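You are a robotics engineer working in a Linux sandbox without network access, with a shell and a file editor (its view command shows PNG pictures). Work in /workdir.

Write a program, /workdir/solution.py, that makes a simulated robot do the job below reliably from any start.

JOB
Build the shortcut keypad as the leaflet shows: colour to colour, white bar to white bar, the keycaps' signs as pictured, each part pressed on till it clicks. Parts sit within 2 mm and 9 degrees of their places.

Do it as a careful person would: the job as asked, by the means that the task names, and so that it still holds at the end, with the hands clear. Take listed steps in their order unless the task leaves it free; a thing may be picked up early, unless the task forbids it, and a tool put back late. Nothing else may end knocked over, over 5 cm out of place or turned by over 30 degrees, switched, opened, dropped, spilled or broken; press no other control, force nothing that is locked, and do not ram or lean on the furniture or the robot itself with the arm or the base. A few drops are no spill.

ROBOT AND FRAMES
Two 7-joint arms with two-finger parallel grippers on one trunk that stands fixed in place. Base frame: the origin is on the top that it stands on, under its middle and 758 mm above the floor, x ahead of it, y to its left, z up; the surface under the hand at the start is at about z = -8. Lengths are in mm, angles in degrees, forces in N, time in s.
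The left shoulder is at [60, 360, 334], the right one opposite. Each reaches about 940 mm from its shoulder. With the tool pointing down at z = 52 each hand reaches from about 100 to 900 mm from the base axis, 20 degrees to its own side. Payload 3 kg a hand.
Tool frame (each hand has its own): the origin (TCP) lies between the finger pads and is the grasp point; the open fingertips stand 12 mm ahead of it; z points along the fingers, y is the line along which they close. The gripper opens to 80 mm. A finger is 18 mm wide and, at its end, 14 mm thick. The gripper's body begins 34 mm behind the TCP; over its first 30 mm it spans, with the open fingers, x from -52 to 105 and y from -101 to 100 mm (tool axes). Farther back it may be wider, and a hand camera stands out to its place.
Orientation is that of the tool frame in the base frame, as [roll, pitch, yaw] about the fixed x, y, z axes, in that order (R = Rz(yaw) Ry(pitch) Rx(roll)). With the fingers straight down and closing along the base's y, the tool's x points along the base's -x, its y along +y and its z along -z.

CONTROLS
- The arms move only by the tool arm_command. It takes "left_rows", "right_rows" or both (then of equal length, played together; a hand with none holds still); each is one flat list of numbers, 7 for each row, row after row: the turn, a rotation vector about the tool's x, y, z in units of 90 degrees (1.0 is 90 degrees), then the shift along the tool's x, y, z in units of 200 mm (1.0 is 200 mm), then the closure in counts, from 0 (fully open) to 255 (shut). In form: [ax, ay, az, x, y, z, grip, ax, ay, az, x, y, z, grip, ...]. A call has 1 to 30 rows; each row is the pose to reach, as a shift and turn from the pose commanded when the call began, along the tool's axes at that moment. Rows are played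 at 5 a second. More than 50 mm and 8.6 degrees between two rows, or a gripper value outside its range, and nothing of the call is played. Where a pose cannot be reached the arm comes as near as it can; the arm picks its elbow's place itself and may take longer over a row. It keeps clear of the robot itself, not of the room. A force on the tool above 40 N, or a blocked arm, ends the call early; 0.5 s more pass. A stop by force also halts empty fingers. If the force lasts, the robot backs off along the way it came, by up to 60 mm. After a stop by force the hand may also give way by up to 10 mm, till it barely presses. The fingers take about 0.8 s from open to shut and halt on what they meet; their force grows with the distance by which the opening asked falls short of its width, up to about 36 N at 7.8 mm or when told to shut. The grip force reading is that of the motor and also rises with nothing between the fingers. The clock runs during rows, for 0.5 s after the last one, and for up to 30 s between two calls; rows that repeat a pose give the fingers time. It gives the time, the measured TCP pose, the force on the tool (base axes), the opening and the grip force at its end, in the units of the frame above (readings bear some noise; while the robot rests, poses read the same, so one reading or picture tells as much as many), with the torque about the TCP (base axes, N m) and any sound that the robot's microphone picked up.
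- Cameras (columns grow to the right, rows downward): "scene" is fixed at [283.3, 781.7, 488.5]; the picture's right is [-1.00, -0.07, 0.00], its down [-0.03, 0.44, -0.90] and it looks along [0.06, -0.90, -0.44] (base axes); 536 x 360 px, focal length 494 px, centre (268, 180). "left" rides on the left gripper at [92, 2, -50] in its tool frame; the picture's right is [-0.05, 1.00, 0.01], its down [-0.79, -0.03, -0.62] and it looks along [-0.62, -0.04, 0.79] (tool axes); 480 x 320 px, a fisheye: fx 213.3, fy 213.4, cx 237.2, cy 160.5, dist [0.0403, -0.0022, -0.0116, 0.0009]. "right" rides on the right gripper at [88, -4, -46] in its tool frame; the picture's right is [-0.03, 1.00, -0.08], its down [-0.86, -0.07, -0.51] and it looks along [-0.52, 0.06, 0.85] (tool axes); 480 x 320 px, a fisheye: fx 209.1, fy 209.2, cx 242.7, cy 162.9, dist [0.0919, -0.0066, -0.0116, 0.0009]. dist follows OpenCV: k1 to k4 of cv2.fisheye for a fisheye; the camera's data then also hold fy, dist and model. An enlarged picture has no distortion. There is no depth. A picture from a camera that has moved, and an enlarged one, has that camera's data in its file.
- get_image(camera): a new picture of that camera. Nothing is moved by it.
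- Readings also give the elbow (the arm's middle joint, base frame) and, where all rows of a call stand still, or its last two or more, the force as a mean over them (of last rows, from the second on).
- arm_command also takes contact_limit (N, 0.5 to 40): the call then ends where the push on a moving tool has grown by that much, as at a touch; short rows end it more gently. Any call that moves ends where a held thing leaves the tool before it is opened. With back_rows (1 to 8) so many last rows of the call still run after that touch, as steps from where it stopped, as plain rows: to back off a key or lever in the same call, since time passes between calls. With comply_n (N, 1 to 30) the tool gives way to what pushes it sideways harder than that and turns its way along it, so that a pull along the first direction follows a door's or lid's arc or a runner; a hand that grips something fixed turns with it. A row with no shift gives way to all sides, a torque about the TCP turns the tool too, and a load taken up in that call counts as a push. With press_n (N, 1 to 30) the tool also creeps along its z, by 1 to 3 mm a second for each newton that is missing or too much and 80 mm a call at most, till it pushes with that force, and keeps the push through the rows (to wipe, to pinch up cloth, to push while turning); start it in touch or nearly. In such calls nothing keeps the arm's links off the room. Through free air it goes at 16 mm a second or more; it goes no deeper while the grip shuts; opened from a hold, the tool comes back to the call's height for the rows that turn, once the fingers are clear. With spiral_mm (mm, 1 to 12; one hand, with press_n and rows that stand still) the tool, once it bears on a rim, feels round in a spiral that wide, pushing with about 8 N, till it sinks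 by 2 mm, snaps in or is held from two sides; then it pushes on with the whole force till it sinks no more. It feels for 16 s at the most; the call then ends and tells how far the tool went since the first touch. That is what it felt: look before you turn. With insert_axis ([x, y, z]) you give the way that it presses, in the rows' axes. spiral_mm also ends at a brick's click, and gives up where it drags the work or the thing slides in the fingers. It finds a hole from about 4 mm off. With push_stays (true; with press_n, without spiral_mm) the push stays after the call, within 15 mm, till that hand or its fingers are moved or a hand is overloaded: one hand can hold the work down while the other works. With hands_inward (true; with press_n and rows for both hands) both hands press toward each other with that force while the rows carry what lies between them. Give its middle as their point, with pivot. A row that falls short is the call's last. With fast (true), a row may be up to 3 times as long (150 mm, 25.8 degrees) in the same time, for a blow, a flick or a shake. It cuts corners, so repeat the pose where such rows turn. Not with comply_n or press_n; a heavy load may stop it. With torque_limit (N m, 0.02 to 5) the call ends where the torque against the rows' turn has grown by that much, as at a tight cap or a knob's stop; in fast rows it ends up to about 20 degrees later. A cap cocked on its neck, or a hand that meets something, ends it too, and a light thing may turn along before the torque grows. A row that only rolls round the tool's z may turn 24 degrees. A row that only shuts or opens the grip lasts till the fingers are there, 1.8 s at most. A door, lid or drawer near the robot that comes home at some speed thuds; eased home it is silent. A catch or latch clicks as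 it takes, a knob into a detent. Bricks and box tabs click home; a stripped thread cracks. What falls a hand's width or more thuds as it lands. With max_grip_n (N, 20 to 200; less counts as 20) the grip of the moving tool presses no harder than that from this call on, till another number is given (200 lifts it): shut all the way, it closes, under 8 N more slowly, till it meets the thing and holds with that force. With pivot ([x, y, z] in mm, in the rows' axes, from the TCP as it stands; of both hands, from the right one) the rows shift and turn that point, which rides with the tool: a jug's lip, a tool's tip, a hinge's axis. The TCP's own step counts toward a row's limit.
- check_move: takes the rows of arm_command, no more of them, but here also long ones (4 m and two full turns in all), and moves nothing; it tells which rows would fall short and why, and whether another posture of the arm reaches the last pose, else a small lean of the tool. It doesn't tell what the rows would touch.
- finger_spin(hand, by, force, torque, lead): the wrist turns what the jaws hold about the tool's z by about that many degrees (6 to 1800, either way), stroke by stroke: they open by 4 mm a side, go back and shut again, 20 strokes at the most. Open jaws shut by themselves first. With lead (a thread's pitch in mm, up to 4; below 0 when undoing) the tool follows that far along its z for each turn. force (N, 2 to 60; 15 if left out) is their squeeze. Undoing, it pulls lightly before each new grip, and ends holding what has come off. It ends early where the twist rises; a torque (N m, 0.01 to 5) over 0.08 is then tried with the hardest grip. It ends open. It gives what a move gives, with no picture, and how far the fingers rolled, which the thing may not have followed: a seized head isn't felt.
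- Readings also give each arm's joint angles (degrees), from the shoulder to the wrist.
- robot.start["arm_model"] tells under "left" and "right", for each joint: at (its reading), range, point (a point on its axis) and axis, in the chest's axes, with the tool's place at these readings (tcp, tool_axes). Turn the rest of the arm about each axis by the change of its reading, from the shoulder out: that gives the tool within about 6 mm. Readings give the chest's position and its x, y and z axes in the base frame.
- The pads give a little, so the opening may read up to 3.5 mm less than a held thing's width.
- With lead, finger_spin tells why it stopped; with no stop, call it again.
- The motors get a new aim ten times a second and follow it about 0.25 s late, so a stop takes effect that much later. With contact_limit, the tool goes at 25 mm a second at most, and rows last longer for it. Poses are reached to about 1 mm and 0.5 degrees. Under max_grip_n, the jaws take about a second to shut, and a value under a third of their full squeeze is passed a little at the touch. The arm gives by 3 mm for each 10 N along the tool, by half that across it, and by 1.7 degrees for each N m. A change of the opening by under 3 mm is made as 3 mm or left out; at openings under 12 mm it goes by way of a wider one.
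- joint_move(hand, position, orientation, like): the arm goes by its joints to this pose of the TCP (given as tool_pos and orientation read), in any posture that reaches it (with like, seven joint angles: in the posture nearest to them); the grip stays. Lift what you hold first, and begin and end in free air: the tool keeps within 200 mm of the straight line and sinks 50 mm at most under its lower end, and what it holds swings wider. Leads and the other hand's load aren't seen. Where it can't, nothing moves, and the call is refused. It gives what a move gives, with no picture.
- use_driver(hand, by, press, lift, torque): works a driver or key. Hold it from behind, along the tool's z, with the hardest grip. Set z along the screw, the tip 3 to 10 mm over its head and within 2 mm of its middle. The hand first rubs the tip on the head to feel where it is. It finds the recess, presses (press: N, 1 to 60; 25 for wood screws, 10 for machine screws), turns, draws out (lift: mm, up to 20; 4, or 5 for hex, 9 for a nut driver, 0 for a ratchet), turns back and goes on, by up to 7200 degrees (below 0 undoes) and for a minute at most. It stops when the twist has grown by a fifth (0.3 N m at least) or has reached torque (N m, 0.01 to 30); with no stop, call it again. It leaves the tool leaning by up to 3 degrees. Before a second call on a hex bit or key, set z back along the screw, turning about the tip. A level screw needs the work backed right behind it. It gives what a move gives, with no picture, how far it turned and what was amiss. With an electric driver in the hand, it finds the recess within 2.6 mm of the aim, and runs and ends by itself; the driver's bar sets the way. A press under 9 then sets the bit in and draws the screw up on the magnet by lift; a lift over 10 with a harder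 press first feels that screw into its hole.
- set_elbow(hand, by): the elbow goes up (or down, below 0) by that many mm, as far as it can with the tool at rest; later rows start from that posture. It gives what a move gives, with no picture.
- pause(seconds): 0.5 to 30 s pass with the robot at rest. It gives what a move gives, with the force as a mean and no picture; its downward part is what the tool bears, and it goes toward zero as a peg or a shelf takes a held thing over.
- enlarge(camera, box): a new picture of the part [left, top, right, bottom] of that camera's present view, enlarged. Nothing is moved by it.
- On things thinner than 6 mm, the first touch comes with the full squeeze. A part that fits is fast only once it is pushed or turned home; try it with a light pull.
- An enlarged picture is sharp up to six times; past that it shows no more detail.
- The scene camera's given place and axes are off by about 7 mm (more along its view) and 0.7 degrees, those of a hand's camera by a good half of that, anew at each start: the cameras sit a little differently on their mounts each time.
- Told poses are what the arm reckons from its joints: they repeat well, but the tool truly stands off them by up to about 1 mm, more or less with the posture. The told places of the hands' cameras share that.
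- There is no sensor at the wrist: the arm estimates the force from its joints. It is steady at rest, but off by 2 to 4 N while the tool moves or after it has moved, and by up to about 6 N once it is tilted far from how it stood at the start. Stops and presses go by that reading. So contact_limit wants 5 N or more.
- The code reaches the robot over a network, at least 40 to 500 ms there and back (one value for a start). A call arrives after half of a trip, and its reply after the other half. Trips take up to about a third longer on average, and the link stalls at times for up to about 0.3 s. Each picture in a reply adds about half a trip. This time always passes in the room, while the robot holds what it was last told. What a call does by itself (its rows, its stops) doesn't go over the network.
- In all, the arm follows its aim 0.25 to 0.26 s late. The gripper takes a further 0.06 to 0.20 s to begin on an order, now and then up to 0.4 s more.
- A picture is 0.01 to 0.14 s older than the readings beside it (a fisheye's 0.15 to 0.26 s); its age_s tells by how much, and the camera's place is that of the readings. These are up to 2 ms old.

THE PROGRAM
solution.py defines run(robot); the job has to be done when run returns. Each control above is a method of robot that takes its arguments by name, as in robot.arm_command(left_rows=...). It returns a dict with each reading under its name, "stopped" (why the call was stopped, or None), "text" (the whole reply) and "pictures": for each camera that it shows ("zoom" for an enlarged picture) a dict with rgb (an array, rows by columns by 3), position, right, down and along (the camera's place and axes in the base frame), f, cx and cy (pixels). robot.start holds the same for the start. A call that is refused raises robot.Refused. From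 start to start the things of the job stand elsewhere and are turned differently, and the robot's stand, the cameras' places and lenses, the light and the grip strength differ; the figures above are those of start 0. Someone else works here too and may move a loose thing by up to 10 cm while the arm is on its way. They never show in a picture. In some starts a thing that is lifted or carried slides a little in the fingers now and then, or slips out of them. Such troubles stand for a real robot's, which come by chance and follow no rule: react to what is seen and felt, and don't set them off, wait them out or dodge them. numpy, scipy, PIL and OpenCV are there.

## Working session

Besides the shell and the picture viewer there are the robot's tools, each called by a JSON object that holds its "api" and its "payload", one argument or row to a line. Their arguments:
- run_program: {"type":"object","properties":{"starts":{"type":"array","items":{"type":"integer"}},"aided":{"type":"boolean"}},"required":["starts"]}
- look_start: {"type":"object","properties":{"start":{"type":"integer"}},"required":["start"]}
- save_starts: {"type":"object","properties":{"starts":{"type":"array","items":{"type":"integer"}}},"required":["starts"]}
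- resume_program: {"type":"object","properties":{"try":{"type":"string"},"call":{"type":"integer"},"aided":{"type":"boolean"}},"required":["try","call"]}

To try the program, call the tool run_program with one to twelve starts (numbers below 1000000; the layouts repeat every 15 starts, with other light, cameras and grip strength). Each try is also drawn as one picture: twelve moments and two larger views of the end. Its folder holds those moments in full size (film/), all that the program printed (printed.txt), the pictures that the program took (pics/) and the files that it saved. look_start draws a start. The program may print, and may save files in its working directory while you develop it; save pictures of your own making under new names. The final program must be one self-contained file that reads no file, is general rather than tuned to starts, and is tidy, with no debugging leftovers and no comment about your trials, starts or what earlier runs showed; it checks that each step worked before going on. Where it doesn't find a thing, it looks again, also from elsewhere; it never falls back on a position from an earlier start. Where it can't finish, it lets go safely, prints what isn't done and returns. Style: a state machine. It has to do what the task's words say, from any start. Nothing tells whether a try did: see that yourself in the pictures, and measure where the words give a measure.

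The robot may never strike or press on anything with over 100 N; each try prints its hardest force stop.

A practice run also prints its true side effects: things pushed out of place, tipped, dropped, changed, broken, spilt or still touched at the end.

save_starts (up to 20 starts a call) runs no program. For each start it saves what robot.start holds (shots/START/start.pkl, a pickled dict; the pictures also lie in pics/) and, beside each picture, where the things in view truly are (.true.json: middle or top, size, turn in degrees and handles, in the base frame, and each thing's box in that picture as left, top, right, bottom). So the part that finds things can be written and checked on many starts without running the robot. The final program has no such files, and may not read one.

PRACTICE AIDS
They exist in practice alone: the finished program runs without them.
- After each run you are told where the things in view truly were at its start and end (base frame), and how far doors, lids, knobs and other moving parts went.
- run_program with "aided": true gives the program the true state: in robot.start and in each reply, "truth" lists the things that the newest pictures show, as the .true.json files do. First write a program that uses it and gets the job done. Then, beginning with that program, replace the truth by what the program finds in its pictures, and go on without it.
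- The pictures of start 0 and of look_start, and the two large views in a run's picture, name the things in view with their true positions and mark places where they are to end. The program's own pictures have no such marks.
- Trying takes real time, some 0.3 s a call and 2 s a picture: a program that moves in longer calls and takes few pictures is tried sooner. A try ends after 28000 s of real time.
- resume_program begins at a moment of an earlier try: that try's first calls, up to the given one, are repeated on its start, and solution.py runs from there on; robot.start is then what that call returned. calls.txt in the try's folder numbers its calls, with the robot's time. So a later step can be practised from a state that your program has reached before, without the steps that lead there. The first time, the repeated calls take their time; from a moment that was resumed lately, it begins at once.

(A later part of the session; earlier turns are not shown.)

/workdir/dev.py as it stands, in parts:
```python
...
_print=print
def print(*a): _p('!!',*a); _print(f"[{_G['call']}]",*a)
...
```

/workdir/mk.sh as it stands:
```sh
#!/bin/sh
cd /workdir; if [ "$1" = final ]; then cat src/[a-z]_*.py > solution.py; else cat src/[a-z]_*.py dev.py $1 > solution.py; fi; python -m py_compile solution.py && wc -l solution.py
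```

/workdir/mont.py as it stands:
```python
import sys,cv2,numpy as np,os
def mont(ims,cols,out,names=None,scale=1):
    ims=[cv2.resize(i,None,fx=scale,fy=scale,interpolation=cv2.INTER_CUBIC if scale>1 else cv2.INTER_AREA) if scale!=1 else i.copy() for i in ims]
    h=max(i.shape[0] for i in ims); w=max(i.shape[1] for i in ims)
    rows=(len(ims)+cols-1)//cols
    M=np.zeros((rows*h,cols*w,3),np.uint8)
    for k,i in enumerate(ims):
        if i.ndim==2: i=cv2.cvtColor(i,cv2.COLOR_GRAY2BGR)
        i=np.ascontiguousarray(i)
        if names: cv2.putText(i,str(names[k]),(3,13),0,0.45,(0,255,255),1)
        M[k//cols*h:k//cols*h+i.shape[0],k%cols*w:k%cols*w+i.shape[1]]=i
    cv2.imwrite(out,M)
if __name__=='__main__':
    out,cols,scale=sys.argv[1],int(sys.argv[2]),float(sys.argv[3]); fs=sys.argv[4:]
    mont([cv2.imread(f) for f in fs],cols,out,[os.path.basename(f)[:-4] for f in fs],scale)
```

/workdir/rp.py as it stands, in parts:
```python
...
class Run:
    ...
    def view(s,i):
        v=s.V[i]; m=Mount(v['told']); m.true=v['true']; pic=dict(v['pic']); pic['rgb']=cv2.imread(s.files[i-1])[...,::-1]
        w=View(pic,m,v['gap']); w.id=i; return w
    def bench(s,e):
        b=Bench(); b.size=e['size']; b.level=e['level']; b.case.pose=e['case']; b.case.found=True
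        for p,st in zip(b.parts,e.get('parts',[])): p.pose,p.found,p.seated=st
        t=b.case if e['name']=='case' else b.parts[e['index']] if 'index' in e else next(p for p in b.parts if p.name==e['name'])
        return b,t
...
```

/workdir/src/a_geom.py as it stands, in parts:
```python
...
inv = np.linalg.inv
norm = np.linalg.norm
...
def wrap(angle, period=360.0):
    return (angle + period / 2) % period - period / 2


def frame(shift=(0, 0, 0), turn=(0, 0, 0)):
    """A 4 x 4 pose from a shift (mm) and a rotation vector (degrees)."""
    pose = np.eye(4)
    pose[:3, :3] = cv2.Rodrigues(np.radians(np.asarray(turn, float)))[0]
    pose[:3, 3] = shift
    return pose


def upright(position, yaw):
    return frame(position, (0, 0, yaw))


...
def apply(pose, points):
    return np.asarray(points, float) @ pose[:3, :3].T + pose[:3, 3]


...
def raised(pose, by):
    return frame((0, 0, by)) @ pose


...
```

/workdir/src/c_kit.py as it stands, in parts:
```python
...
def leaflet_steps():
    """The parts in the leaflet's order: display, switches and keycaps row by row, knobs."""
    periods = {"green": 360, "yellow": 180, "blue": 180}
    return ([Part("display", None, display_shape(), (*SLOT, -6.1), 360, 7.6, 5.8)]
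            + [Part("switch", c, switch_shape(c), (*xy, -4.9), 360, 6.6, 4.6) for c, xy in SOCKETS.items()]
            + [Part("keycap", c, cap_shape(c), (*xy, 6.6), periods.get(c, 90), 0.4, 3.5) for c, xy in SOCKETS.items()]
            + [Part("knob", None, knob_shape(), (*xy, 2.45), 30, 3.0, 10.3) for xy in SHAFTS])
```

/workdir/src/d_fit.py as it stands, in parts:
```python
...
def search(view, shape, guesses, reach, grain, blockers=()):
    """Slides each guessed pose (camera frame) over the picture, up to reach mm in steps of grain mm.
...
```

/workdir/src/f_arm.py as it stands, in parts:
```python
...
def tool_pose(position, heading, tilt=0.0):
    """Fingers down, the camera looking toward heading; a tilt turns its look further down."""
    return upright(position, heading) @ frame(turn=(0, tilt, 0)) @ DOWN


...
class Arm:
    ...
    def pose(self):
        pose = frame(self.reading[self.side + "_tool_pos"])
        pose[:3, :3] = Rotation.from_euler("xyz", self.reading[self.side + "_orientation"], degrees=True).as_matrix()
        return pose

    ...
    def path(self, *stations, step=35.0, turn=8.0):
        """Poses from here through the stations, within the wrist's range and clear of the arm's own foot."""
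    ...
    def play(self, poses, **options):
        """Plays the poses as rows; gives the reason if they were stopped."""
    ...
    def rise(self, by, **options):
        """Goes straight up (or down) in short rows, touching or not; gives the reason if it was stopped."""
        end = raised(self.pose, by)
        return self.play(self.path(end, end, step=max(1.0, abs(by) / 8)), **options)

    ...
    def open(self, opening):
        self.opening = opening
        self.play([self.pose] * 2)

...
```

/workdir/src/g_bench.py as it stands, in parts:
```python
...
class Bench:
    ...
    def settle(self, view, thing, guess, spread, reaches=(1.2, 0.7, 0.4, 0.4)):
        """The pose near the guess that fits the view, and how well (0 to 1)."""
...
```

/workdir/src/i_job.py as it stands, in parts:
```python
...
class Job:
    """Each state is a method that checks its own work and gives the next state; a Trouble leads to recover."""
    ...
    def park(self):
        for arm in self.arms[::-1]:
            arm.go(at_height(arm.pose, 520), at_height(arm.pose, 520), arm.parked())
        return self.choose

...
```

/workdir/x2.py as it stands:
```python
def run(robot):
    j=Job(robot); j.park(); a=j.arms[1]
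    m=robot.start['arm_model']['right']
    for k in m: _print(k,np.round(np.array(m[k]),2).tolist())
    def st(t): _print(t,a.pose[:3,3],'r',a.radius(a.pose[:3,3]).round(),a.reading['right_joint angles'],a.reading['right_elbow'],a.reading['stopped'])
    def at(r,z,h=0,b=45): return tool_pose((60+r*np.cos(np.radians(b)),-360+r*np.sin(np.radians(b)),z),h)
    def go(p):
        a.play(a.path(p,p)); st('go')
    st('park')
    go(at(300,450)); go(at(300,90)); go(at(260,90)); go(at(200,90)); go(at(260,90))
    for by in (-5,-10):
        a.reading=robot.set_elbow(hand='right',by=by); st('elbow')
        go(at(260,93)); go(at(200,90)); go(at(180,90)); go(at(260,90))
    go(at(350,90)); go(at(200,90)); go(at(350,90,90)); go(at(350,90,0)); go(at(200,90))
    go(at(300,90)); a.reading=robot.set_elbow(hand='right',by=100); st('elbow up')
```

```bash
cd /workdir && python - <<'E'
import pickle
s=pickle.load(open('shots/3/start.pkl','rb'))
m=s['arm_model']['right']
for k in m:
    if k not in('at','range','point'): print(k,m[k])
print({k:v for k,v in s['arm_model'].items() if k not in('left','right')})
print(s['right_tool_pos'],s['right_elbow'],s['chest position'])
E
sed -i '/for k in m: _print/d' x2.py; ./mk.sh x2.py; grep -h "#410\|#420" runs/023_start30/log.txt
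```

```text
axis [[0.0, 0.0, 1.0], [-0.0784, 0.9969, 0.0], [-0.7793, -0.0613, 0.6236], [0.1892, 0.9257, 0.3274], [0.9197, -0.0503, -0.3894], [0.0549, 0.9985, 0.0008], [-0.0011, 0.0008, -1.0]]
slides [False, False, False, False, False, False, False]
tcp [332.2, -465.1, -29.9]
tool_axes [[-1.0, -0.0003, 0.0011], [-0.0003, 1.0, 0.0008], [-0.0011, 0.0008, -1.0]]
{}
[332.2, -465.1, 304.0] [-137.2, -410.0, 590.1] [0.0, 0.0, 334.2]
1581 solution.py
      #410 10r {'contact_limit': 5} [156.2, -26.9, 33.3] F [0.1, 1.5, -1.0] gap 27.3 
      #420 10r {'contact_limit': 5} [155.3, -26.2, 34.5] F [0.2, 0.2, 0.5] gap 27.3 
```

{"api": "run_program", "payload": {
  "starts": [18],
  "aided": true
}}

```text
start 18: the program ran to its end; ended at 41 s after 24 calls; force stops 0; side effects: none; picture: runs/025_start18/film.png
truly, at the start (base frame, mm): keypad case middle [260.0, -185.0, 9.0], turned 100.0 degrees; red key switch middle [308.0, -315.0, 24.0], turned 5.0 degrees; red keycap middle [418.0, -397.0, 22.0], turned -143.0 degrees; green key switch middle [371.0, -310.0, 24.0], turned 130.0 degrees; green keycap middle [451.0, -412.0, 22.0], turned -77.0 degrees; yellow key switch middle [335.0, -412.0, 24.0], turned -157.0 degrees; yellow keycap middle [430.0, -291.0, 22.0], turned 135.0 degrees; blue key switch middle [325.0, -371.0, 24.0], turned -46.0 degrees; blue keycap middle [386.0, -432.0, 22.0], turned 132.0 degrees; orange key switch middle [332.0, -442.0, 24.0], turned 86.0 degrees; orange keycap middle [370.0, -344.0, 22.0], turned 88.0 degrees; purple key switch middle [434.0, -343.0, 24.0], turned -159.0 degrees; purple keycap middle [379.0, -376.0, 22.0], turned 100.0 degrees; volume knob middle [339.0, -476.0, 24.0], turned -39.0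 degrees; volume knob middle [405.0, -480.0, 24.0], turned -166.0 degrees; display middle [447.0, -469.0, 23.0], turned 100.0 degrees
truly, at the end (base frame, mm): keypad case middle [260.0, -185.0, 9.0], turned 100.0 degrees; red key switch middle [308.0, -315.0, 24.0], turned 5.0 degrees; red keycap middle [418.0, -397.0, 22.0], turned -143.0 degrees; green key switch middle [371.0, -310.0, 24.0], turned 130.0 degrees; green keycap middle [451.0, -412.0, 22.0], turned -77.0 degrees; yellow key switch middle [335.0, -412.0, 24.0], turned -157.0 degrees; yellow keycap middle [430.0, -291.0, 22.0], turned 135.0 degrees; blue key switch middle [325.0, -371.0, 24.0], turned -46.0 degrees; blue keycap middle [386.0, -432.0, 22.0], turned 132.0 degrees; orange key switch middle [332.0, -442.0, 24.0], turned 86.0 degrees; orange keycap middle [370.0, -344.0, 22.0], turned 88.0 degrees; purple key switch middle [434.0, -343.0, 24.0], turned -159.0 degrees; purple keycap middle [379.0, -376.0, 22.0], turned 100.0 degrees; volume knob middle [339.0, -476.0, 24.0], turned -39.0 degrees; volume knob middle [405.0, -480.0, 24.0], turned -166.0 degrees; display middle [447.0, -469.0, 23.0], turned 100.0 degrees
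699.9] r 150.0 [-18.4, -50.0, 4.6, 100.6, 4.6, 129.2, -12.6] [-117.1, -294.0, 599.9] None
go [ 272.  -147.8  450.3] r 300.0 [-19.0, -67.3, 36.5, 139.4, 33.9, 101.0, 4.3] [-175.9, -226.9, 517.1] None
go [ 271.3 -147.5   90.1] r 300.0 [-24.6, -57.0, 94.6, 165.9, 85.4, 57.0, -7.8] [-149.9, -173.0, 500.1] None
go [ 244.3 -176.    90. ] r 260.0 [-15.7, -56.0, 92.1, 172.7, 87.3, 56.0, -6.9] [-171.1, -208.9, 508.1] None
go [ 239.6 -181.1   89.7] r 253.0 [-13.7, -62.3, 93.4, 173.8, 90.2, 62.0, -6.7] [-194.1, -213.0, 477.2] None
go [ 243.6 -176.    89.5] r 260.0 [-15.3, -62.2, 93.7, 172.6, 89.8, 62.0, -6.9] [-189.8, -206.1, 477.1] None
elbow [ 243.5 -176.    89.5] r 260.0 [-15.2, -62.2, 93.7, 172.7, 89.8, 61.9, -6.9] [-189.8, -207.1, 477.1] None
go [ 243.7 -176.    93.4] r 260.0 [-14.6, -62.3, 92.5, 172.9, 88.9, 62.2, -6.5] [-192.0, -209.0, 477.9] None
go [ 239.7 -180.6   92.8] r 254.0 [-13.4, -65.5, 93.1, 173.6, 89.9, 65.6, -6.3] [-202.1, -213.0, 461.0] None
go [ 239.6 -180.7   92.9] r 254.0 [-13.4, -65.4, 93.1, 173.7, 89.8, 65.5, -6.3] [-202.0, -213.1, 461.9] None
go [ 243.4 -176.5   89.1] r 259.0 [-15.3, -65.0, 94.3, 172.7, 91.1, 65.0, -7.3] [-197.1, -204.0, 462.0] None
elbow [ 243.4 -176.6   89.1] r 259.0 [-15.3, -65.1, 94.3, 172.7, 91.1, 65.0, -7.3] [-197.1, -204.9, 462.2] None
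go [ 243.6 -175.9   93.6] r 260.0 [-14.4, -65.4, 93.2, 172.8, 89.6, 65.2, -6.3] [-200.1, -208.0, 461.1] None
go [ 239.8 -180.2   92.8] r 254.0 [-13.1, -65.1, 93.2, 173.8, 90.1, 64.9, -6.1] [-201.9, -214.0, 463.0] None
go [ 239.8 -180.    92.8] r 254.0 [-13.2, -65.2, 93.2, 173.7, 90.0, 64.9, -6.1] [-201.9, -214.0, 463.0] None
go [ 243.4 -176.2   89.4] r 260.0 [-15.1, -64.9, 94.4, 172.6, 90.6, 64.5, -6.8] [-197.0, -205.0, 462.0] None
go [ 307.8 -113.    89.8] r 350.0 [-35.2, -55.1, 97.6, 157.4, 81.9, 55.3, -7.8] [-110.0, -139.9, 506.0] None
go [ 238.8 -181.    90.1] r 253.0 [-13.3, -62.3, 93.3, 173.9, 90.1, 62.1, -6.5] [-195.1, -215.2, 476.9] None
go [ 308.3 -111.4   89.5] r 351.0 [-35.8, -54.5, 97.8, 156.9, 80.8, 55.2, -97.3] [-106.1, -138.9, 508.0] None
go [ 307.1 -112.8   89.7] r 350.0 [-34.6, -56.1, 97.6, 157.6, 82.6, 55.7, -7.7] [-114.9, -139.9, 501.1] None
go [ 239.7 -180.3   90.5] r 254.0 [-13.7, -62.4, 93.2, 173.7, 89.9, 62.2, -6.2] [-194.8, -213.0, 475.9] None
go [ 271.9 -147.6   90.1] r 300.0 [-24.4, -63.1, 95.2, 165.6, 87.7, 62.8, -8.3] [-166.0, -167.0, 469.9] None
elbow up [ 271.9 -147.8   90.1] r 300.0 [-26.0, -42.3, 93.1, 166.2, 78.2, 43.5, -5.9] [-98.1, -191.0, 565.0] None
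```

```bash
cd /workdir && cat > t8.py <<'E'
exec(open('rp.py').read())
import json
for s in range(15):
    T={}
    for k in (s,s+15):
      for f in glob.glob(f'shots/{k}/pics/*.true.json'):
        J=json.load(open(f))
        J=J if isinstance(J,list) else J.get('things',J)
        for t in J:
            m=t.get('middle') or t.get('top')
            if m and not any(n[0]==t['name'] and norm(np.subtract(v[0][:2],m[:2]))<15 for n,v in T.items()): T[t['name'],len(T)]=(m,t.get('turn',t.get('turn_deg',0)))
    case=[v for n,v in T.items() if n[0]=='keypad case']
    P=np.array([v[0] for n,v in T.items() if any(w in n[0] for w in('switch','keycap','knob','display'))]).reshape(-1,3)
    if not case or not len(P): print(s,'none',len(P)); continue
    c=upright(case[0][0],case[0][1])@frame((-21.4,4.1,0))
    S=apply(c,[p.seat for p in leaflet_steps()])
    o=f'{s:2d} n={len(P)} minx {P[:,0].min():.0f} {S[:,0].min():.0f} mast {norm(np.vstack([P,S])[:,:2],axis=1).min():.0f}'
    for nm,sh in(('L',(60,360)),('R',(60,-360))):
        rp,rs=norm(P[:,:2]-sh,axis=1),norm(S[:,:2]-sh,axis=1)
        o+=f' | {nm} parts {rp.min():.0f}-{rp.max():.0f} seats {rs.min():.0f}-{rs.max():.0f}'
    print(o)
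E
head -c 400 shots/3/pics/000_scene.true.json; echo; python t8.py
```

```text
{"time_s": 0.0, "things": [{"name": "keypad case", "centre": [260.0, -185.0, 9.0], "size": [146.0, 121.0, 32.0], "yaw": 100.0, "tilt": 0, "foot_top_z": [-7.0, 25.0], "box": [178, 267, 307, 336]}, {"name": "red key switch", "centre": [308.0, -315.0, 24.0], "size": [15.0, 15.0, 15.0], "yaw": 5.0, "tilt": 0, "foot_top_z": [16.0, 31.0], "box": [273, 246, 286, 257]}, {"name": "red keycap", "centre": [4
0 none 0
1 none 0
2 none 0
3 none 0
4 none 0
5 none 0
6 none 0
7 none 0
8 none 0
9 none 0
10 none 0
11 none 0
12 none 0
13 none 0
14 none 0
```

```bash
cd /workdir && sed -i "s/t.get('middle') or t.get('top')/t.get('centre')/; s/t.get('turn',t.get('turn_deg',0))/t.get('yaw',0)/" t8.py && python t8.py
```

```text
 0 n=15 minx 132 200 mast 157 | L parts 367-595 seats 225-336 | R parts 198-411 seats 483-587
 1 n=15 minx 285 270 mast 311 | L parts 737-911 seats 533-616 | R parts 225-388 seats 271-389
 2 n=15 minx 230 271 mast 242 | L parts 387-602 seats 281-403 | R parts 263-465 seats 515-616
 3 n=15 minx 308 221 mast 262 | L parts 719-915 seats 525-639 | R parts 252-402 seats 217-317
 4 n=15 minx 217 182 mast 196 | L parts 465-673 seats 291-397 | R parts 187-389 seats 437-521
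 5 n=15 minx 227 217 mast 243 | L parts 364-577 seats 216-320 | R parts 273-495 seats 520-625
 6 n=15 minx 201 223 mast 225 | L parts 478-665 seats 283-379 | R parts 175-367 seats 467-581
 7 n=15 minx 175 180 mast 177 | L parts 401-601 seats 279-365 | R parts 217-395 seats 436-551
 8 n=16 minx 216 282 mast 250 | L parts 449-1032 seats 331-428 | R parts 211-416 seats 468-590
 9 n=15 minx 174 155 mast 174 | L parts 280-483 seats 132-231 | R parts 337-529 seats 585-696
10 n=15 minx 181 195 mast 208 | L parts 395-602 seats 268-369 | R parts 224-443 seats 452-550
11 n=15 minx 240 220 mast 243 | L parts 371-552 seats 221-331 | R parts 330-503 seats 545-640
12 n=15 minx 186 202 mast 196 | L parts 273-471 seats 149-271 | R parts 328-549 seats 641-737
13 n=15 minx 209 272 mast 210 | L parts 373-578 seats 307-409 | R parts 256-468 seats 495-607
14 n=15 minx 153 150 mast 164 | L parts 408-620 seats 225-347 | R parts 171-415 seats 423-530
```

```bash
cd /workdir && cat > t9.py <<'E'
exec(open('rp.py').read())
import re
for d in sys.argv[1:]:
    R=Run(d); L=open(R.d+'/log.txt').read().split('\n'); print(d)
    out={}
    for i,l in enumerate(L):
        if l.startswith('== grip'):
            j=next(k for k in range(i,len(L)) if 'contact_limit' in L[k])
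            g=lambda s:[float(x) for x in re.findall(r'-?\d+\.\d',s.split('r ',1)[1])[:7]]
            if '2r' not in L[j+1] or '#' not in L[j+1]: continue
            a,b=g(L[j]),g(L[j+1])
            m=next((re.search(r'settle v(\d+)',x) for x in L[j:j+12] if 'settle v' in x and 'case' not in x),None)
            if not m: continue
            vi=int(m[1]); e=next(e for e in R.log if e['view']==vi); v=R.view(vi); B,t=R.bench(e)
            p,q=max((B.settle(v,t,v.tool@frame((dx,0,0))@inv(v.tool)@e['guess'],(3,3,3,.5,.5,2)) for dx in np.arange(-5,5.1,1)),key=lambda r:r[1])
            p,q=B.settle(v,t,p,(3,3,3,.5,.5,2),(.4,.4))
            h=(inv(v.tool)@p)[:3,3]; h0=(inv(v.tool)@e['guess'])[:3,3]
            out.setdefault(t.kind,[]).append(f"[tip {a[2]-12-B.level:.1f} up {b[2]-a[2]:+.1f} gap {b[6]/B.size:.1f} foot {a[2]-h0[2]-B.level:.1f}/{b[2]-h[2]-B.level:.1f} x {h0[0]:.1f}/{h[0]:.1f}]" if t.kind=='keycap' else f"[foot {a[2]-h0[2]-B.level:.1f}/{b[2]-h[2]-B.level:.1f} x {h0[0]:.1f}/{h[0]:.1f}]")
    for k in out: print('  ',k,' '.join(out[k]))
E
python t9.py 018_start17 023_start19 023_start20 023_start21 023_start30 023_start16
```

```text
018_start17
   display [foot 3.0/3.4 x 0.1/1.5]
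   switch [foot 3.3/3.5 x 0.7/0.8] [foot 3.7/3.5 x 0.5/0.1] [foot 3.6/3.5 x 0.6/0.5] [foot 3.5/3.7 x 0.9/1.0] [foot 3.4/3.4 x -0.3/-0.5] [foot 3.6/3.2 x -0.5/-0.8]
   keycap [tip 3.6 up +0.1 gap 16.3 foot 3.9/3.7 x -0.0/-0.5] [tip 4.8 up +0.7 gap 15.9 foot 4.1/3.8 x -0.5/-0.2] [tip 4.1 up +0.1 gap 16.3 foot 4.3/3.7 x 0.3/-0.9] [tip 4.1 up +0.4 gap 16.3 foot 4.4/3.7 x -0.1/-0.9] [tip 4.2 up +1.1 gap 15.9 foot 4.3/4.2 x -0.1/0.6] [tip 4.6 up +0.8 gap 15.9 foot 4.2/3.4 x 0.2/-0.4]
   knob [foot 3.9/2.7 x 0.0/-0.2] [foot 4.1/2.9 x 0.4/0.6]
023_start19
   display [foot 2.8/3.2 x -0.2/0.2]
   switch [foot 3.4/3.4 x 0.5/1.1] [foot 3.2/3.6 x 0.8/1.1] [foot 3.2/3.6 x 0.1/0.8] [foot 2.8/3.5 x -0.4/0.1] [foot 3.4/3.7 x 0.2/2.3] [foot 3.5/3.4 x -0.4/0.1] [foot 3.6/3.3 x 0.5/0.8]
   keycap [tip 4.5 up +0.4 gap 15.9 foot 4.3/3.9 x -0.6/0.0] [tip 4.7 up +0.3 gap 15.8 foot 5.0/3.7 x -0.0/0.2] [tip 4.6 up +0.5 gap 15.8 foot 3.8/3.8 x -0.4/-0.6] [tip 3.7 up +1.0 gap 16.0 foot 3.5/4.0 x 0.1/0.0] [tip 4.6 up +0.2 gap 15.9 foot 4.2/3.8 x 0.6/0.1] [tip 4.9 up +0.0 gap 15.9 foot 4.6/3.7 x 0.1/-0.7] [tip 4.4 up +0.9 gap 15.8 foot 4.6/3.6 x 0.1/-0.4]
   knob [foot 3.3/3.5 x -0.0/-0.1] [foot 3.7/3.7 x 0.0/-0.0]
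023_start20
   display [foot 4.2/4.3 x 0.3/-0.0]
   switch [foot 3.9/4.2 x 0.3/0.3] [foot 3.7/4.2 x 0.2/0.6] [foot 3.8/4.7 x 0.1/0.3] [foot -3.7/-3.3 x 0.2/0.4] [foot 3.8/4.0 x 0.2/0.1] [foot 4.0/4.4 x -0.5/-0.2] [foot 3.9/4.2 x -0.7/-0.3]
   keycap [tip 5.2 up +0.1 gap 16.1 foot 4.4/4.5 x 0.9/1.0] [tip 5.5 up +0.4 gap 16.1 foot 4.4/4.8 x 0.3/0.8]
023_start21
   display [foot 3.5/3.1 x 0.2/0.1]
   switch [foot 3.4/3.8 x -0.2/0.1] [foot 3.6/3.4 x 0.5/0.3] [foot 3.3/3.5 x 0.1/0.5] [foot 3.0/3.6 x -0.1/-0.1] [foot 3.4/3.4 x 0.2/0.8] [foot 3.3/3.6 x 0.7/0.6]
   keycap [tip 5.7 up +0.0 gap 16.0 foot 4.6/4.2 x -0.5/-0.4] [tip 3.8 up +0.3 gap 16.3 foot 3.2/3.9 x 0.0/1.9] [tip 4.7 up +0.3 gap 16.0 foot 4.1/3.9 x -0.3/-0.1] [tip 3.1 up +0.3 gap 16.6 foot 2.4/4.3 x -0.0/0.8] [tip 4.4 up +0.5 gap 16.0 foot 4.3/3.9 x 0.5/0.2] [tip 4.5 up +0.5 gap 16.0 foot 4.3/4.0 x 0.3/-0.2] [tip 4.3 up +0.7 gap 16.0 foot 3.8/3.8 x 0.4/0.0]
   knob [foot 3.4/3.6 x -0.3/-0.6] [foot 3.3/3.5 x 0.0/-0.0]
023_start30
   display [foot 3.6/3.4 x 0.3/0.0]
   switch [foot 3.3/3.5 x 0.1/0.4] [foot 2.9/3.8 x -0.6/0.6] [foot 3.2/4.0 x -0.1/0.6] [foot 3.3/3.4 x 0.3/0.3] [foot 3.4/3.6 x -0.4/0.2] [foot 3.2/3.0 x -0.3/-0.0]
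   keycap [tip 3.7 up +0.9 gap 16.1 foot 3.3/3.1 x 0.2/0.7]
023_start16
   display [foot 4.1/0.4 x -0.3/-1.5]
   switch [foot 3.7/3.9 x -0.2/-0.0] [foot 3.6/3.1 x 0.0/-0.4] [foot 3.4/3.7 x -0.1/0.1] [foot 3.3/3.6 x 0.5/-0.1]
```

```bash
cd /workdir && cat > x2.py <<'E'
def run(robot):
    j=Job(robot); j.park(); a=j.arms[0]; rng=np.random.default_rng(1)
    def go(*p): return a.play(a.path(*p,p[-1]))
    go(tool_pose((300,0,450),0)); a.reading=robot.set_elbow(hand='left',by=300)
    go(tool_pose((260,-130,300),0,25)); a.reading=robot.set_elbow(hand='left',by=300)
    T=robot.get_image(camera='left')['truth']
    T=T['things'] if isinstance(T,dict) and 'things' in T else T
    P=[t for t in T if any(w in t['name'] for w in('switch','keycap','knob','display'))]
    caps=[t for t in P if 'keycap' in t['name']]
    caps.sort(key=lambda t:-sorted(norm(np.subtract(t['centre'],o['centre'])) for o in P)[1])
    t=caps[0]; _print(t['name'],t['size'],t['foot_top_z'])
    h=wrap(t['yaw']+45,90)-45; x,y,_=t['centre']; foot=t['foot_top_z'][0]
    a.opening=26; go(tool_pose((x,y,foot+50),h)); go(tool_pose((x,y,foot+18),h)); a.rise(-8); z0=a.pose[2,3]; _print('touch',z0-12-foot,a.force)
    go(tool_pose((x,y,foot+22),h))
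    for tip in (0.0,1.0,2.5):
      for m in 'ABC':
        o=[]
        for k in range(7):
            xy=np.array([x,y])+rng.uniform(-.7,.7,2); hh=h+rng.uniform(-2,2)
            go(tool_pose((*xy,z0+6),hh)); go(tool_pose((*xy,z0+tip),hh)); z=a.pose[2,3]
            a.opening=13.5 if m=='B' else 0
            s1=a.play([a.pose]*2,max_grip_n=20 if m=='C' else 200); z1=a.pose[2,3]; g=a.gap; gf=a.reading['left_gripper_force']
            p=a.pose; s2=go(raised(p,25)); g2=a.gap
            o.append(f'{z-z0:.1f}{z1-z:+.1f} g{g}'+(f'>{g2}' if abs(g2-g)>.15 else '')+(f' {s1}' if s1 else '')+(f' {s2[:90]}' if s2 else ''))
            if g2<14.3: a.open(26)
            go(p); a.open(26)
        _print(tip,m,gf,' | '.join(o))
E
./mk.sh x2.py
```

```text
1594 solution.py
```

{"api": "run_program", "payload": {
  "starts": [19,21],
  "aided": true
}}

```text
start 19: the program ran to its end; ended at 450 s after 407 calls; force stops 5, the hardest at 625 N; side effects: the hand isn't clear of kp switch2; picture: runs/026_start19/film.png
truly, at the start (base frame, mm): keypad case middle [246.0, 77.0, 16.0], turned -30.0 degrees; red key switch middle [337.0, -120.0, 30.0], turned 121.0 degrees; red keycap middle [229.0, -126.0, 28.0], turned -67.0 degrees; green key switch middle [242.0, -164.0, 30.0], turned -176.0 degrees; green keycap middle [241.0, -203.0, 28.0], turned -124.0 degrees; yellow key switch middle [279.0, -119.0, 30.0], turned -158.0 degrees; yellow keycap middle [322.0, -154.0, 28.0], turned 65.0 degrees; blue key switch middle [322.0, -210.0, 30.0], turned -85.0 degrees; blue keycap middle [269.0, -72.0, 28.0], turned 61.0 degrees; orange key switch middle [336.0, -86.0, 30.0], turned 22.0 degrees; orange keycap middle [273.0, -157.0, 28.0], turned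 -115.0 degrees; purple key switch middle [274.0, -213.0, 30.0], turned 179.0 degrees; purple keycap middle [226.0, -74.0, 28.0], turned -91.0 degrees; volume knob middle [217.0, -259.0, 31.0], turned 32.0 degrees; volume knob middle [301.0, -244.0, 31.0], turned 48.0 degrees; display middle [346.0, -249.0, 30.0], turned 92.0 degrees
truly, at the end (base frame, mm): keypad case middle [246.0, 77.0, 16.0], turned -30.0 degrees; red key switch middle [336.0, -121.0, 30.0], turned 124.0 degrees; red keycap middle [228.0, -129.0, 28.0], turned -66.0 degrees; green key switch middle [241.0, -169.0, 30.0], turned -176.0 degrees; green keycap middle [240.0, -207.0, 28.0], turned -123.0 degrees; yellow key switch middle [277.0, -123.0, 30.0], turned -158.0 degrees; yellow keycap middle [319.0, -158.0, 28.0], turned 65.0 degrees; blue key switch middle [321.0, -213.0, 30.0], turned -84.0 degrees; blue keycap middle [238.0, -85.0, 28.0], turned -134.0 degrees; orange key switch middle [333.0, -91.0, 30.0], turned 22.0 degrees; orange keycap middle [271.0, -162.0, 28.0], turned -113.0 degrees; purple key switch middle [274.0, -217.0, 30.0], turned 180.0 degrees; purple keycap middle [220.0, -78.0, 28.0], turned -102.0 degrees; volume knob middle [218.0, -262.0, 31.0], turned 32.0 degrees; volume knob middle [300.0, -249.0, 31.0], turned 49.0 degrees; display middle [346.0, -252.0, 30.0], turned 91.0 degrees
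blue keycap [17.0, 17.0, 11.0] [23.0, 34.0]
touch 0.0 [-0.9  0.6  7.3]
0.0 A 42.2 0.2+1.5 g15.8 | 0.2+0.3 g16.2 | 0.2-0.2 g16.2 | 0.0+1.3 g15.9 | 0.1+1.1 g15.9 | 0.2+0.0 g16.2 | 0.3+0.1 g16.2
0.0 B 20.2 -0.1+1.2 g16.2 | 0.2+0.2 g16.5 | 0.1+1.5 g16.2 | 0.1+0.2 g16.6 | 0.5+0.6 g16.2 | 0.1+1.5 g16.1 | 0.0+0.4 g16.5
0.0 C 20.5 0.1+0.3 g16.4 | 0.1+0.6 g16.3 | 0.2-0.1 g16.5 | 0.3+1.2 g16.1 | 0.0+0.5 g16.5 | 0.1+0.4 g16.4 | 0.2+0.6 g16.4
1.0 A 41.8 1.2-0.1 g16.2 | 1.3+0.1 g15.9 | 0.9+0.2 g16.0 | 1.3+0.4 g15.8 | 0.9+0.1 g16.0 | 1.3+0.2 g15.8 | 1.1+0.1 g16.0
1.0 B 20.1 1.0+0.4 g16.2 | 1.4-0.1 g16.2 | 1.2+0.2 g16.3 | 1.7-0.2 g16.2 | 0.7+0.4 g16.3 | 1.9+0.3 g16.0 | 1.1+0.0 g16.2
1.0 C 20.8 1.6+0.0 g16.1 | 1.4+0.2 g16.1 | 0.9+0.4 g16.3 | 1.1+0.1 g16.2 | 1.0+0.2 g16.3 | 2.0+0.0 g16.1 | 1.8-0.2 g16.2
2.5 A 0.2 2.4+0.0 g15.6 | 3.0+1.4 g14.5 | 10.3+0.4 g0.0 | 2.3-0.1 g15.4 | 3.4+22.3 g0.0 stopped in row 2 (left hand): the force on the tool passed its limit at 625 N (the readings are from after the stop); the commanded pose is now the measured one | 9.7-9.5 g0.0 stopped in row 1 (left hand): the force on the tool passed its limit at 92 N (the readings are from after the stop); the commanded pose is now the measured one | 11.7+0.0 g12.0>0.0 stopped in row 1 (left hand): the force on the tool passed its limit at 43 N (the readings are from after the stop); the commanded pose is now the measured one
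2.5 B 0.2 2.4+0.0 g14.0 | 3.0+0.0 g14.0 | 2.3-0.2 g14.0 | 3.0-0.1 g14.0 | 2.2-0.1 g14.0 | 2.3-0.3 g14.0 | 2.4-0.1 g14.0
2.5 C 15.1 2.3-0.1 g0.0 | 3.1-0.1 g0.0 | 2.6-0.1 g0.0 | 2.6-0.1 g0.0 | 2.8-0.1 g0.0 | 2.5-0.2 g0.0 | 2.2-0.2 g0.0

start 21: the program ran to its end; ended at 426 s after 391 calls; force stops 5, the hardest at 69 N; side effects: the hand isn't clear of kp cap0; picture: runs/026_start21/film.png
truly, at the start (base frame, mm): keypad case middle [278.0, 112.0, 10.0], turned -169.0 degrees; red key switch middle [207.0, -164.0, 24.0], turned 147.0 degrees; red keycap middle [289.0, -127.0, 22.0], turned 156.0 degrees; green key switch middle [238.0, -135.0, 24.0], turned -64.0 degrees; green keycap middle [264.0, -181.0, 22.0], turned 44.0 degrees; yellow key switch middle [204.0, -96.0, 24.0], turned 79.0 degrees; yellow keycap middle [312.0, -205.0, 22.0], turned 29.0 degrees; blue key switch middle [258.0, -93.0, 24.0], turned 157.0 degrees; blue keycap middle [306.0, -171.0, 22.0], turned -61.0 degrees; orange key switch middle [207.0, -223.0, 24.0], turned 145.0 degrees; orange keycap middle [263.0, -227.0, 22.0], turned 95.0 degrees; purple key switch middle [202.0, -132.0, 24.0], turned 29.0 degrees; purple keycap middle [288.0, -73.0, 22.0], turned 102.0 degrees; volume knob middle [201.0, -257.0, 24.0], turned -30.0 degrees; volume knob middle [269.0, -259.0, 24.0], turned -159.0 degrees; display middle [319.0, -252.0, 24.0], turned 104.0 degrees
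truly, at the end (base frame, mm): keypad case middle [278.0, 112.0, 10.0], turned -169.0 degrees; red key switch middle [206.0, -166.0, 24.0], turned 147.0 degrees; red keycap middle [288.0, -127.0, 22.0], turned 68.0 degrees; green key switch middle [238.0, -137.0, 24.0], turned -64.0 degrees; green keycap middle [263.0, -183.0, 22.0], turned 44.0 degrees; yellow key switch middle [204.0, -98.0, 24.0], turned 79.0 degrees; yellow keycap middle [312.0, -207.0, 22.0], turned 29.0 degrees; blue key switch middle [257.0, -95.0, 24.0], turned 157.0 degrees; blue keycap middle [306.0, -173.0, 22.0], turned -61.0 degrees; orange key switch middle [206.0, -225.0, 24.0], turned 145.0 degrees; orange keycap middle [262.0, -229.0, 22.0], turned 95.0 degrees; purple key switch middle [202.0, -134.0, 24.0], turned 29.0 degrees; purple keycap middle [287.0, -75.0, 22.0], turned 102.0 degrees; volume knob middle [200.0, -259.0, 24.0], turned -30.0 degrees; volume knob middle [268.0, -262.0, 24.0], turned -159.0 degrees; display middle [318.0, -254.0, 24.0], turned 104.0 degrees
red keycap [17.0, 17.0, 11.0] [17.0, 28.0]
touch -0.5 [-0.7  1.4  7. ]
0.0 A 27.6 0.0+1.5 g15.4 | -0.1+0.4 g15.7 | 0.1+1.5 g15.4 | 0.5+1.3 g15.4 | 0.2+0.5 g15.7 | 0.0+0.4 g15.7 | -0.1+0.0 g16.0
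0.0 B 24.9 0.2+0.5 g16.0 | 0.1+0.1 g16.2 | 0.1+0.5 g16.0 | 0.1+0.5 g16.0 | 0.1+0.0 g16.2>13.2 stopped in row 2 (left hand): the held thing left the tool; the commanded pose is now the  | 9.9+0.0 g16.2>13.4 | 0.1+0.1 g22.4
0.0 C 17.9 0.1+0.1 g22.4 | -0.1+0.1 g22.4 | -0.2+0.0 g22.4 | 0.4+0.0 g22.4 | 0.2-0.1 g22.4 | 0.1+0.1 g22.4 | 0.5+0.0 g22.4
1.0 A 28.1 1.2+0.0 g21.8 | 0.7-0.1 g22.1 | 1.0+0.0 g21.8 | 1.3-0.1 g21.8 | 1.0+0.0 g21.8 | 0.9-0.1 g22.1 | 1.4+0.0 g21.8
1.0 B 24.9 0.6-0.1 g22.1 | 1.0-0.1 g22.1 | 1.1+0.0 g22.1 | 0.8+0.0 g22.1 | 0.5-0.1 g22.4 | 1.0+0.0 g22.1 | 1.2+0.0 g21.8
1.0 C 18.5 0.5+0.0 g22.4 | 0.8-0.3 g22.4 | 0.9-0.1 g22.4 | 0.7+0.0 g22.4 | 0.9+0.0 g22.1 | 0.7+0.0 g22.4 | 1.3+0.1 g22.1
2.5 A 28.0 1.9-0.1 g21.6 | 2.8+0.0 g21.3 | 1.9-0.1 g21.6 | 3.1+0.2 g20.4 | 1.5+0.0 g21.8 | 2.8-0.1 g21.3 | 2.4+0.0 g21.3
2.5 B 28.0 1.5+0.3 g21.6 | 2.2+0.0 g21.3 | 3.0+0.3 g20.4 | 2.3+0.1 g21.6 | 2.7+0.4 g20.2 | 2.1+0.0 g21.3 | 2.7+0.0 g21.0>20.7
2.5 C 16.9 2.8+0.3 g20.2 | 2.8+0.4 g20.2 | 2.8+0.0 g21.0 | 2.1+0.0 g21.0 | 2.2+0.0 g21.0 | 2.5+0.0 g20.7 | 2.8+0.4 g15.1
```

```bash
cd /workdir && cat > x2.py <<'E'
def run(robot):
    j=Job(robot); j.park(); a=j.arms[0]; rng=np.random.default_rng(1)
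    def go(*p,**k): return a.play(a.path(*p,p[-1],**k))
    go(tool_pose((300,0,450),0)); a.reading=robot.set_elbow(hand='left',by=300)
    go(tool_pose((260,-130,300),0,25)); a.reading=robot.set_elbow(hand='left',by=300)
    def truth():
        T=robot.get_image(camera='left')['truth']
        T=T['things'] if isinstance(T,dict) and 'things' in T else T
        return [t for t in T if any(w in t['name'] for w in('switch','keycap','knob','display'))]
    P=truth(); P.sort(key=lambda t:-sorted(norm(np.subtract(t['centre'],o['centre'])) for o in list(PP))[1]) if (PP:=list(P)) else 0
    for kind,tip,n in (('keycap',0.9,45),('switch',6.6,25)):
        t=next(t for t in P if kind in t['name'] and t['centre'][0]>190); o=[]; g0=None; ups=[]; fs=[]
        x,y,_=t['centre']; foot=t['foot_top_z'][0]; h=wrap(t['yaw']+45,90)-45
        a.opening=26; go(tool_pose((x,y,foot+50),h)); go(tool_pose((x,y,foot+30),h)); a.rise(-14,contact_limit=6); a.rise(foot+10-a.pose[2,3]); z0=a.pose[2,3]; a.rise(22)
        for k in range(n):
            x,y,_=t['centre']; h=wrap(t['yaw']+45,90)-45
            go(tool_pose((x,y,z0+18),h)); a.rise(z0+tip+rng.uniform(-.4,.4)-a.pose[2,3],contact_limit=6); z=a.pose[2,3]
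            if z>z0+tip+2: o.append(f'{k} blocked'); a.rise(20); t=next(u for u in truth() if u['name']==t['name']); continue
            a.opening=14.2 if kind=='keycap' else 12.3
            s1=a.play([a.pose]*2); z1=a.pose[2,3]; g=a.gap; fs.append(a.reading['left_gripper_force']); ups.append(z1-z); g0=g0 or g
            p=a.pose; s2=go(raised(p,25),step=12); s2=s2 or go(frame((0,150,30))@p,raised(p,25)); g2=a.gap
            u=next((u for u in truth() if u['name']==t['name']),None)
            d=None if u is None else np.subtract(u['centre'],a.pose[:3,3])-np.subtract(t['centre'],p[:3,3])
            if s1 or s2 or abs(g2-g)>.35 or abs(g-g0)>.9 or z1-z>1.6 or u is None or abs(d).max()>1.5 or u['tilt']>3:
                o.append(f"{k} t{a.reading['clock']:.0f} {z-z0:.1f}{z1-z:+.1f} g{g}>{g2} d{d} tilt {u and u['tilt']} {(s1 or '')[:90]} {(s2 or '')[:60]}")
            if u is None: break
            if s2 or abs(d[2])>10:
                a.open(26); go(raised(p,30)); t=next((u for u in truth() if u['name']==t['name']),None)
                if t is None or t['tilt']>5 or abs(t['foot_top_z'][0]-foot)>1: o.append(str(t)); break
                continue
            go(raised(p,7)); a.rise(-7,contact_limit=6); t=dict(u,centre=[*(np.subtract(u['centre'],0)[:2]),t['centre'][2]]); a.open(26); a.rise(18)
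        _print(t['name'],'gap',g0,'force',np.median(fs),'up',np.round(np.percentile(ups,[50,90,100]),1),'n',k+1); _print('\n'.join(o))
        a.rise(30)
E
./mk.sh x2.py
```

```text
1600 solution.py
```

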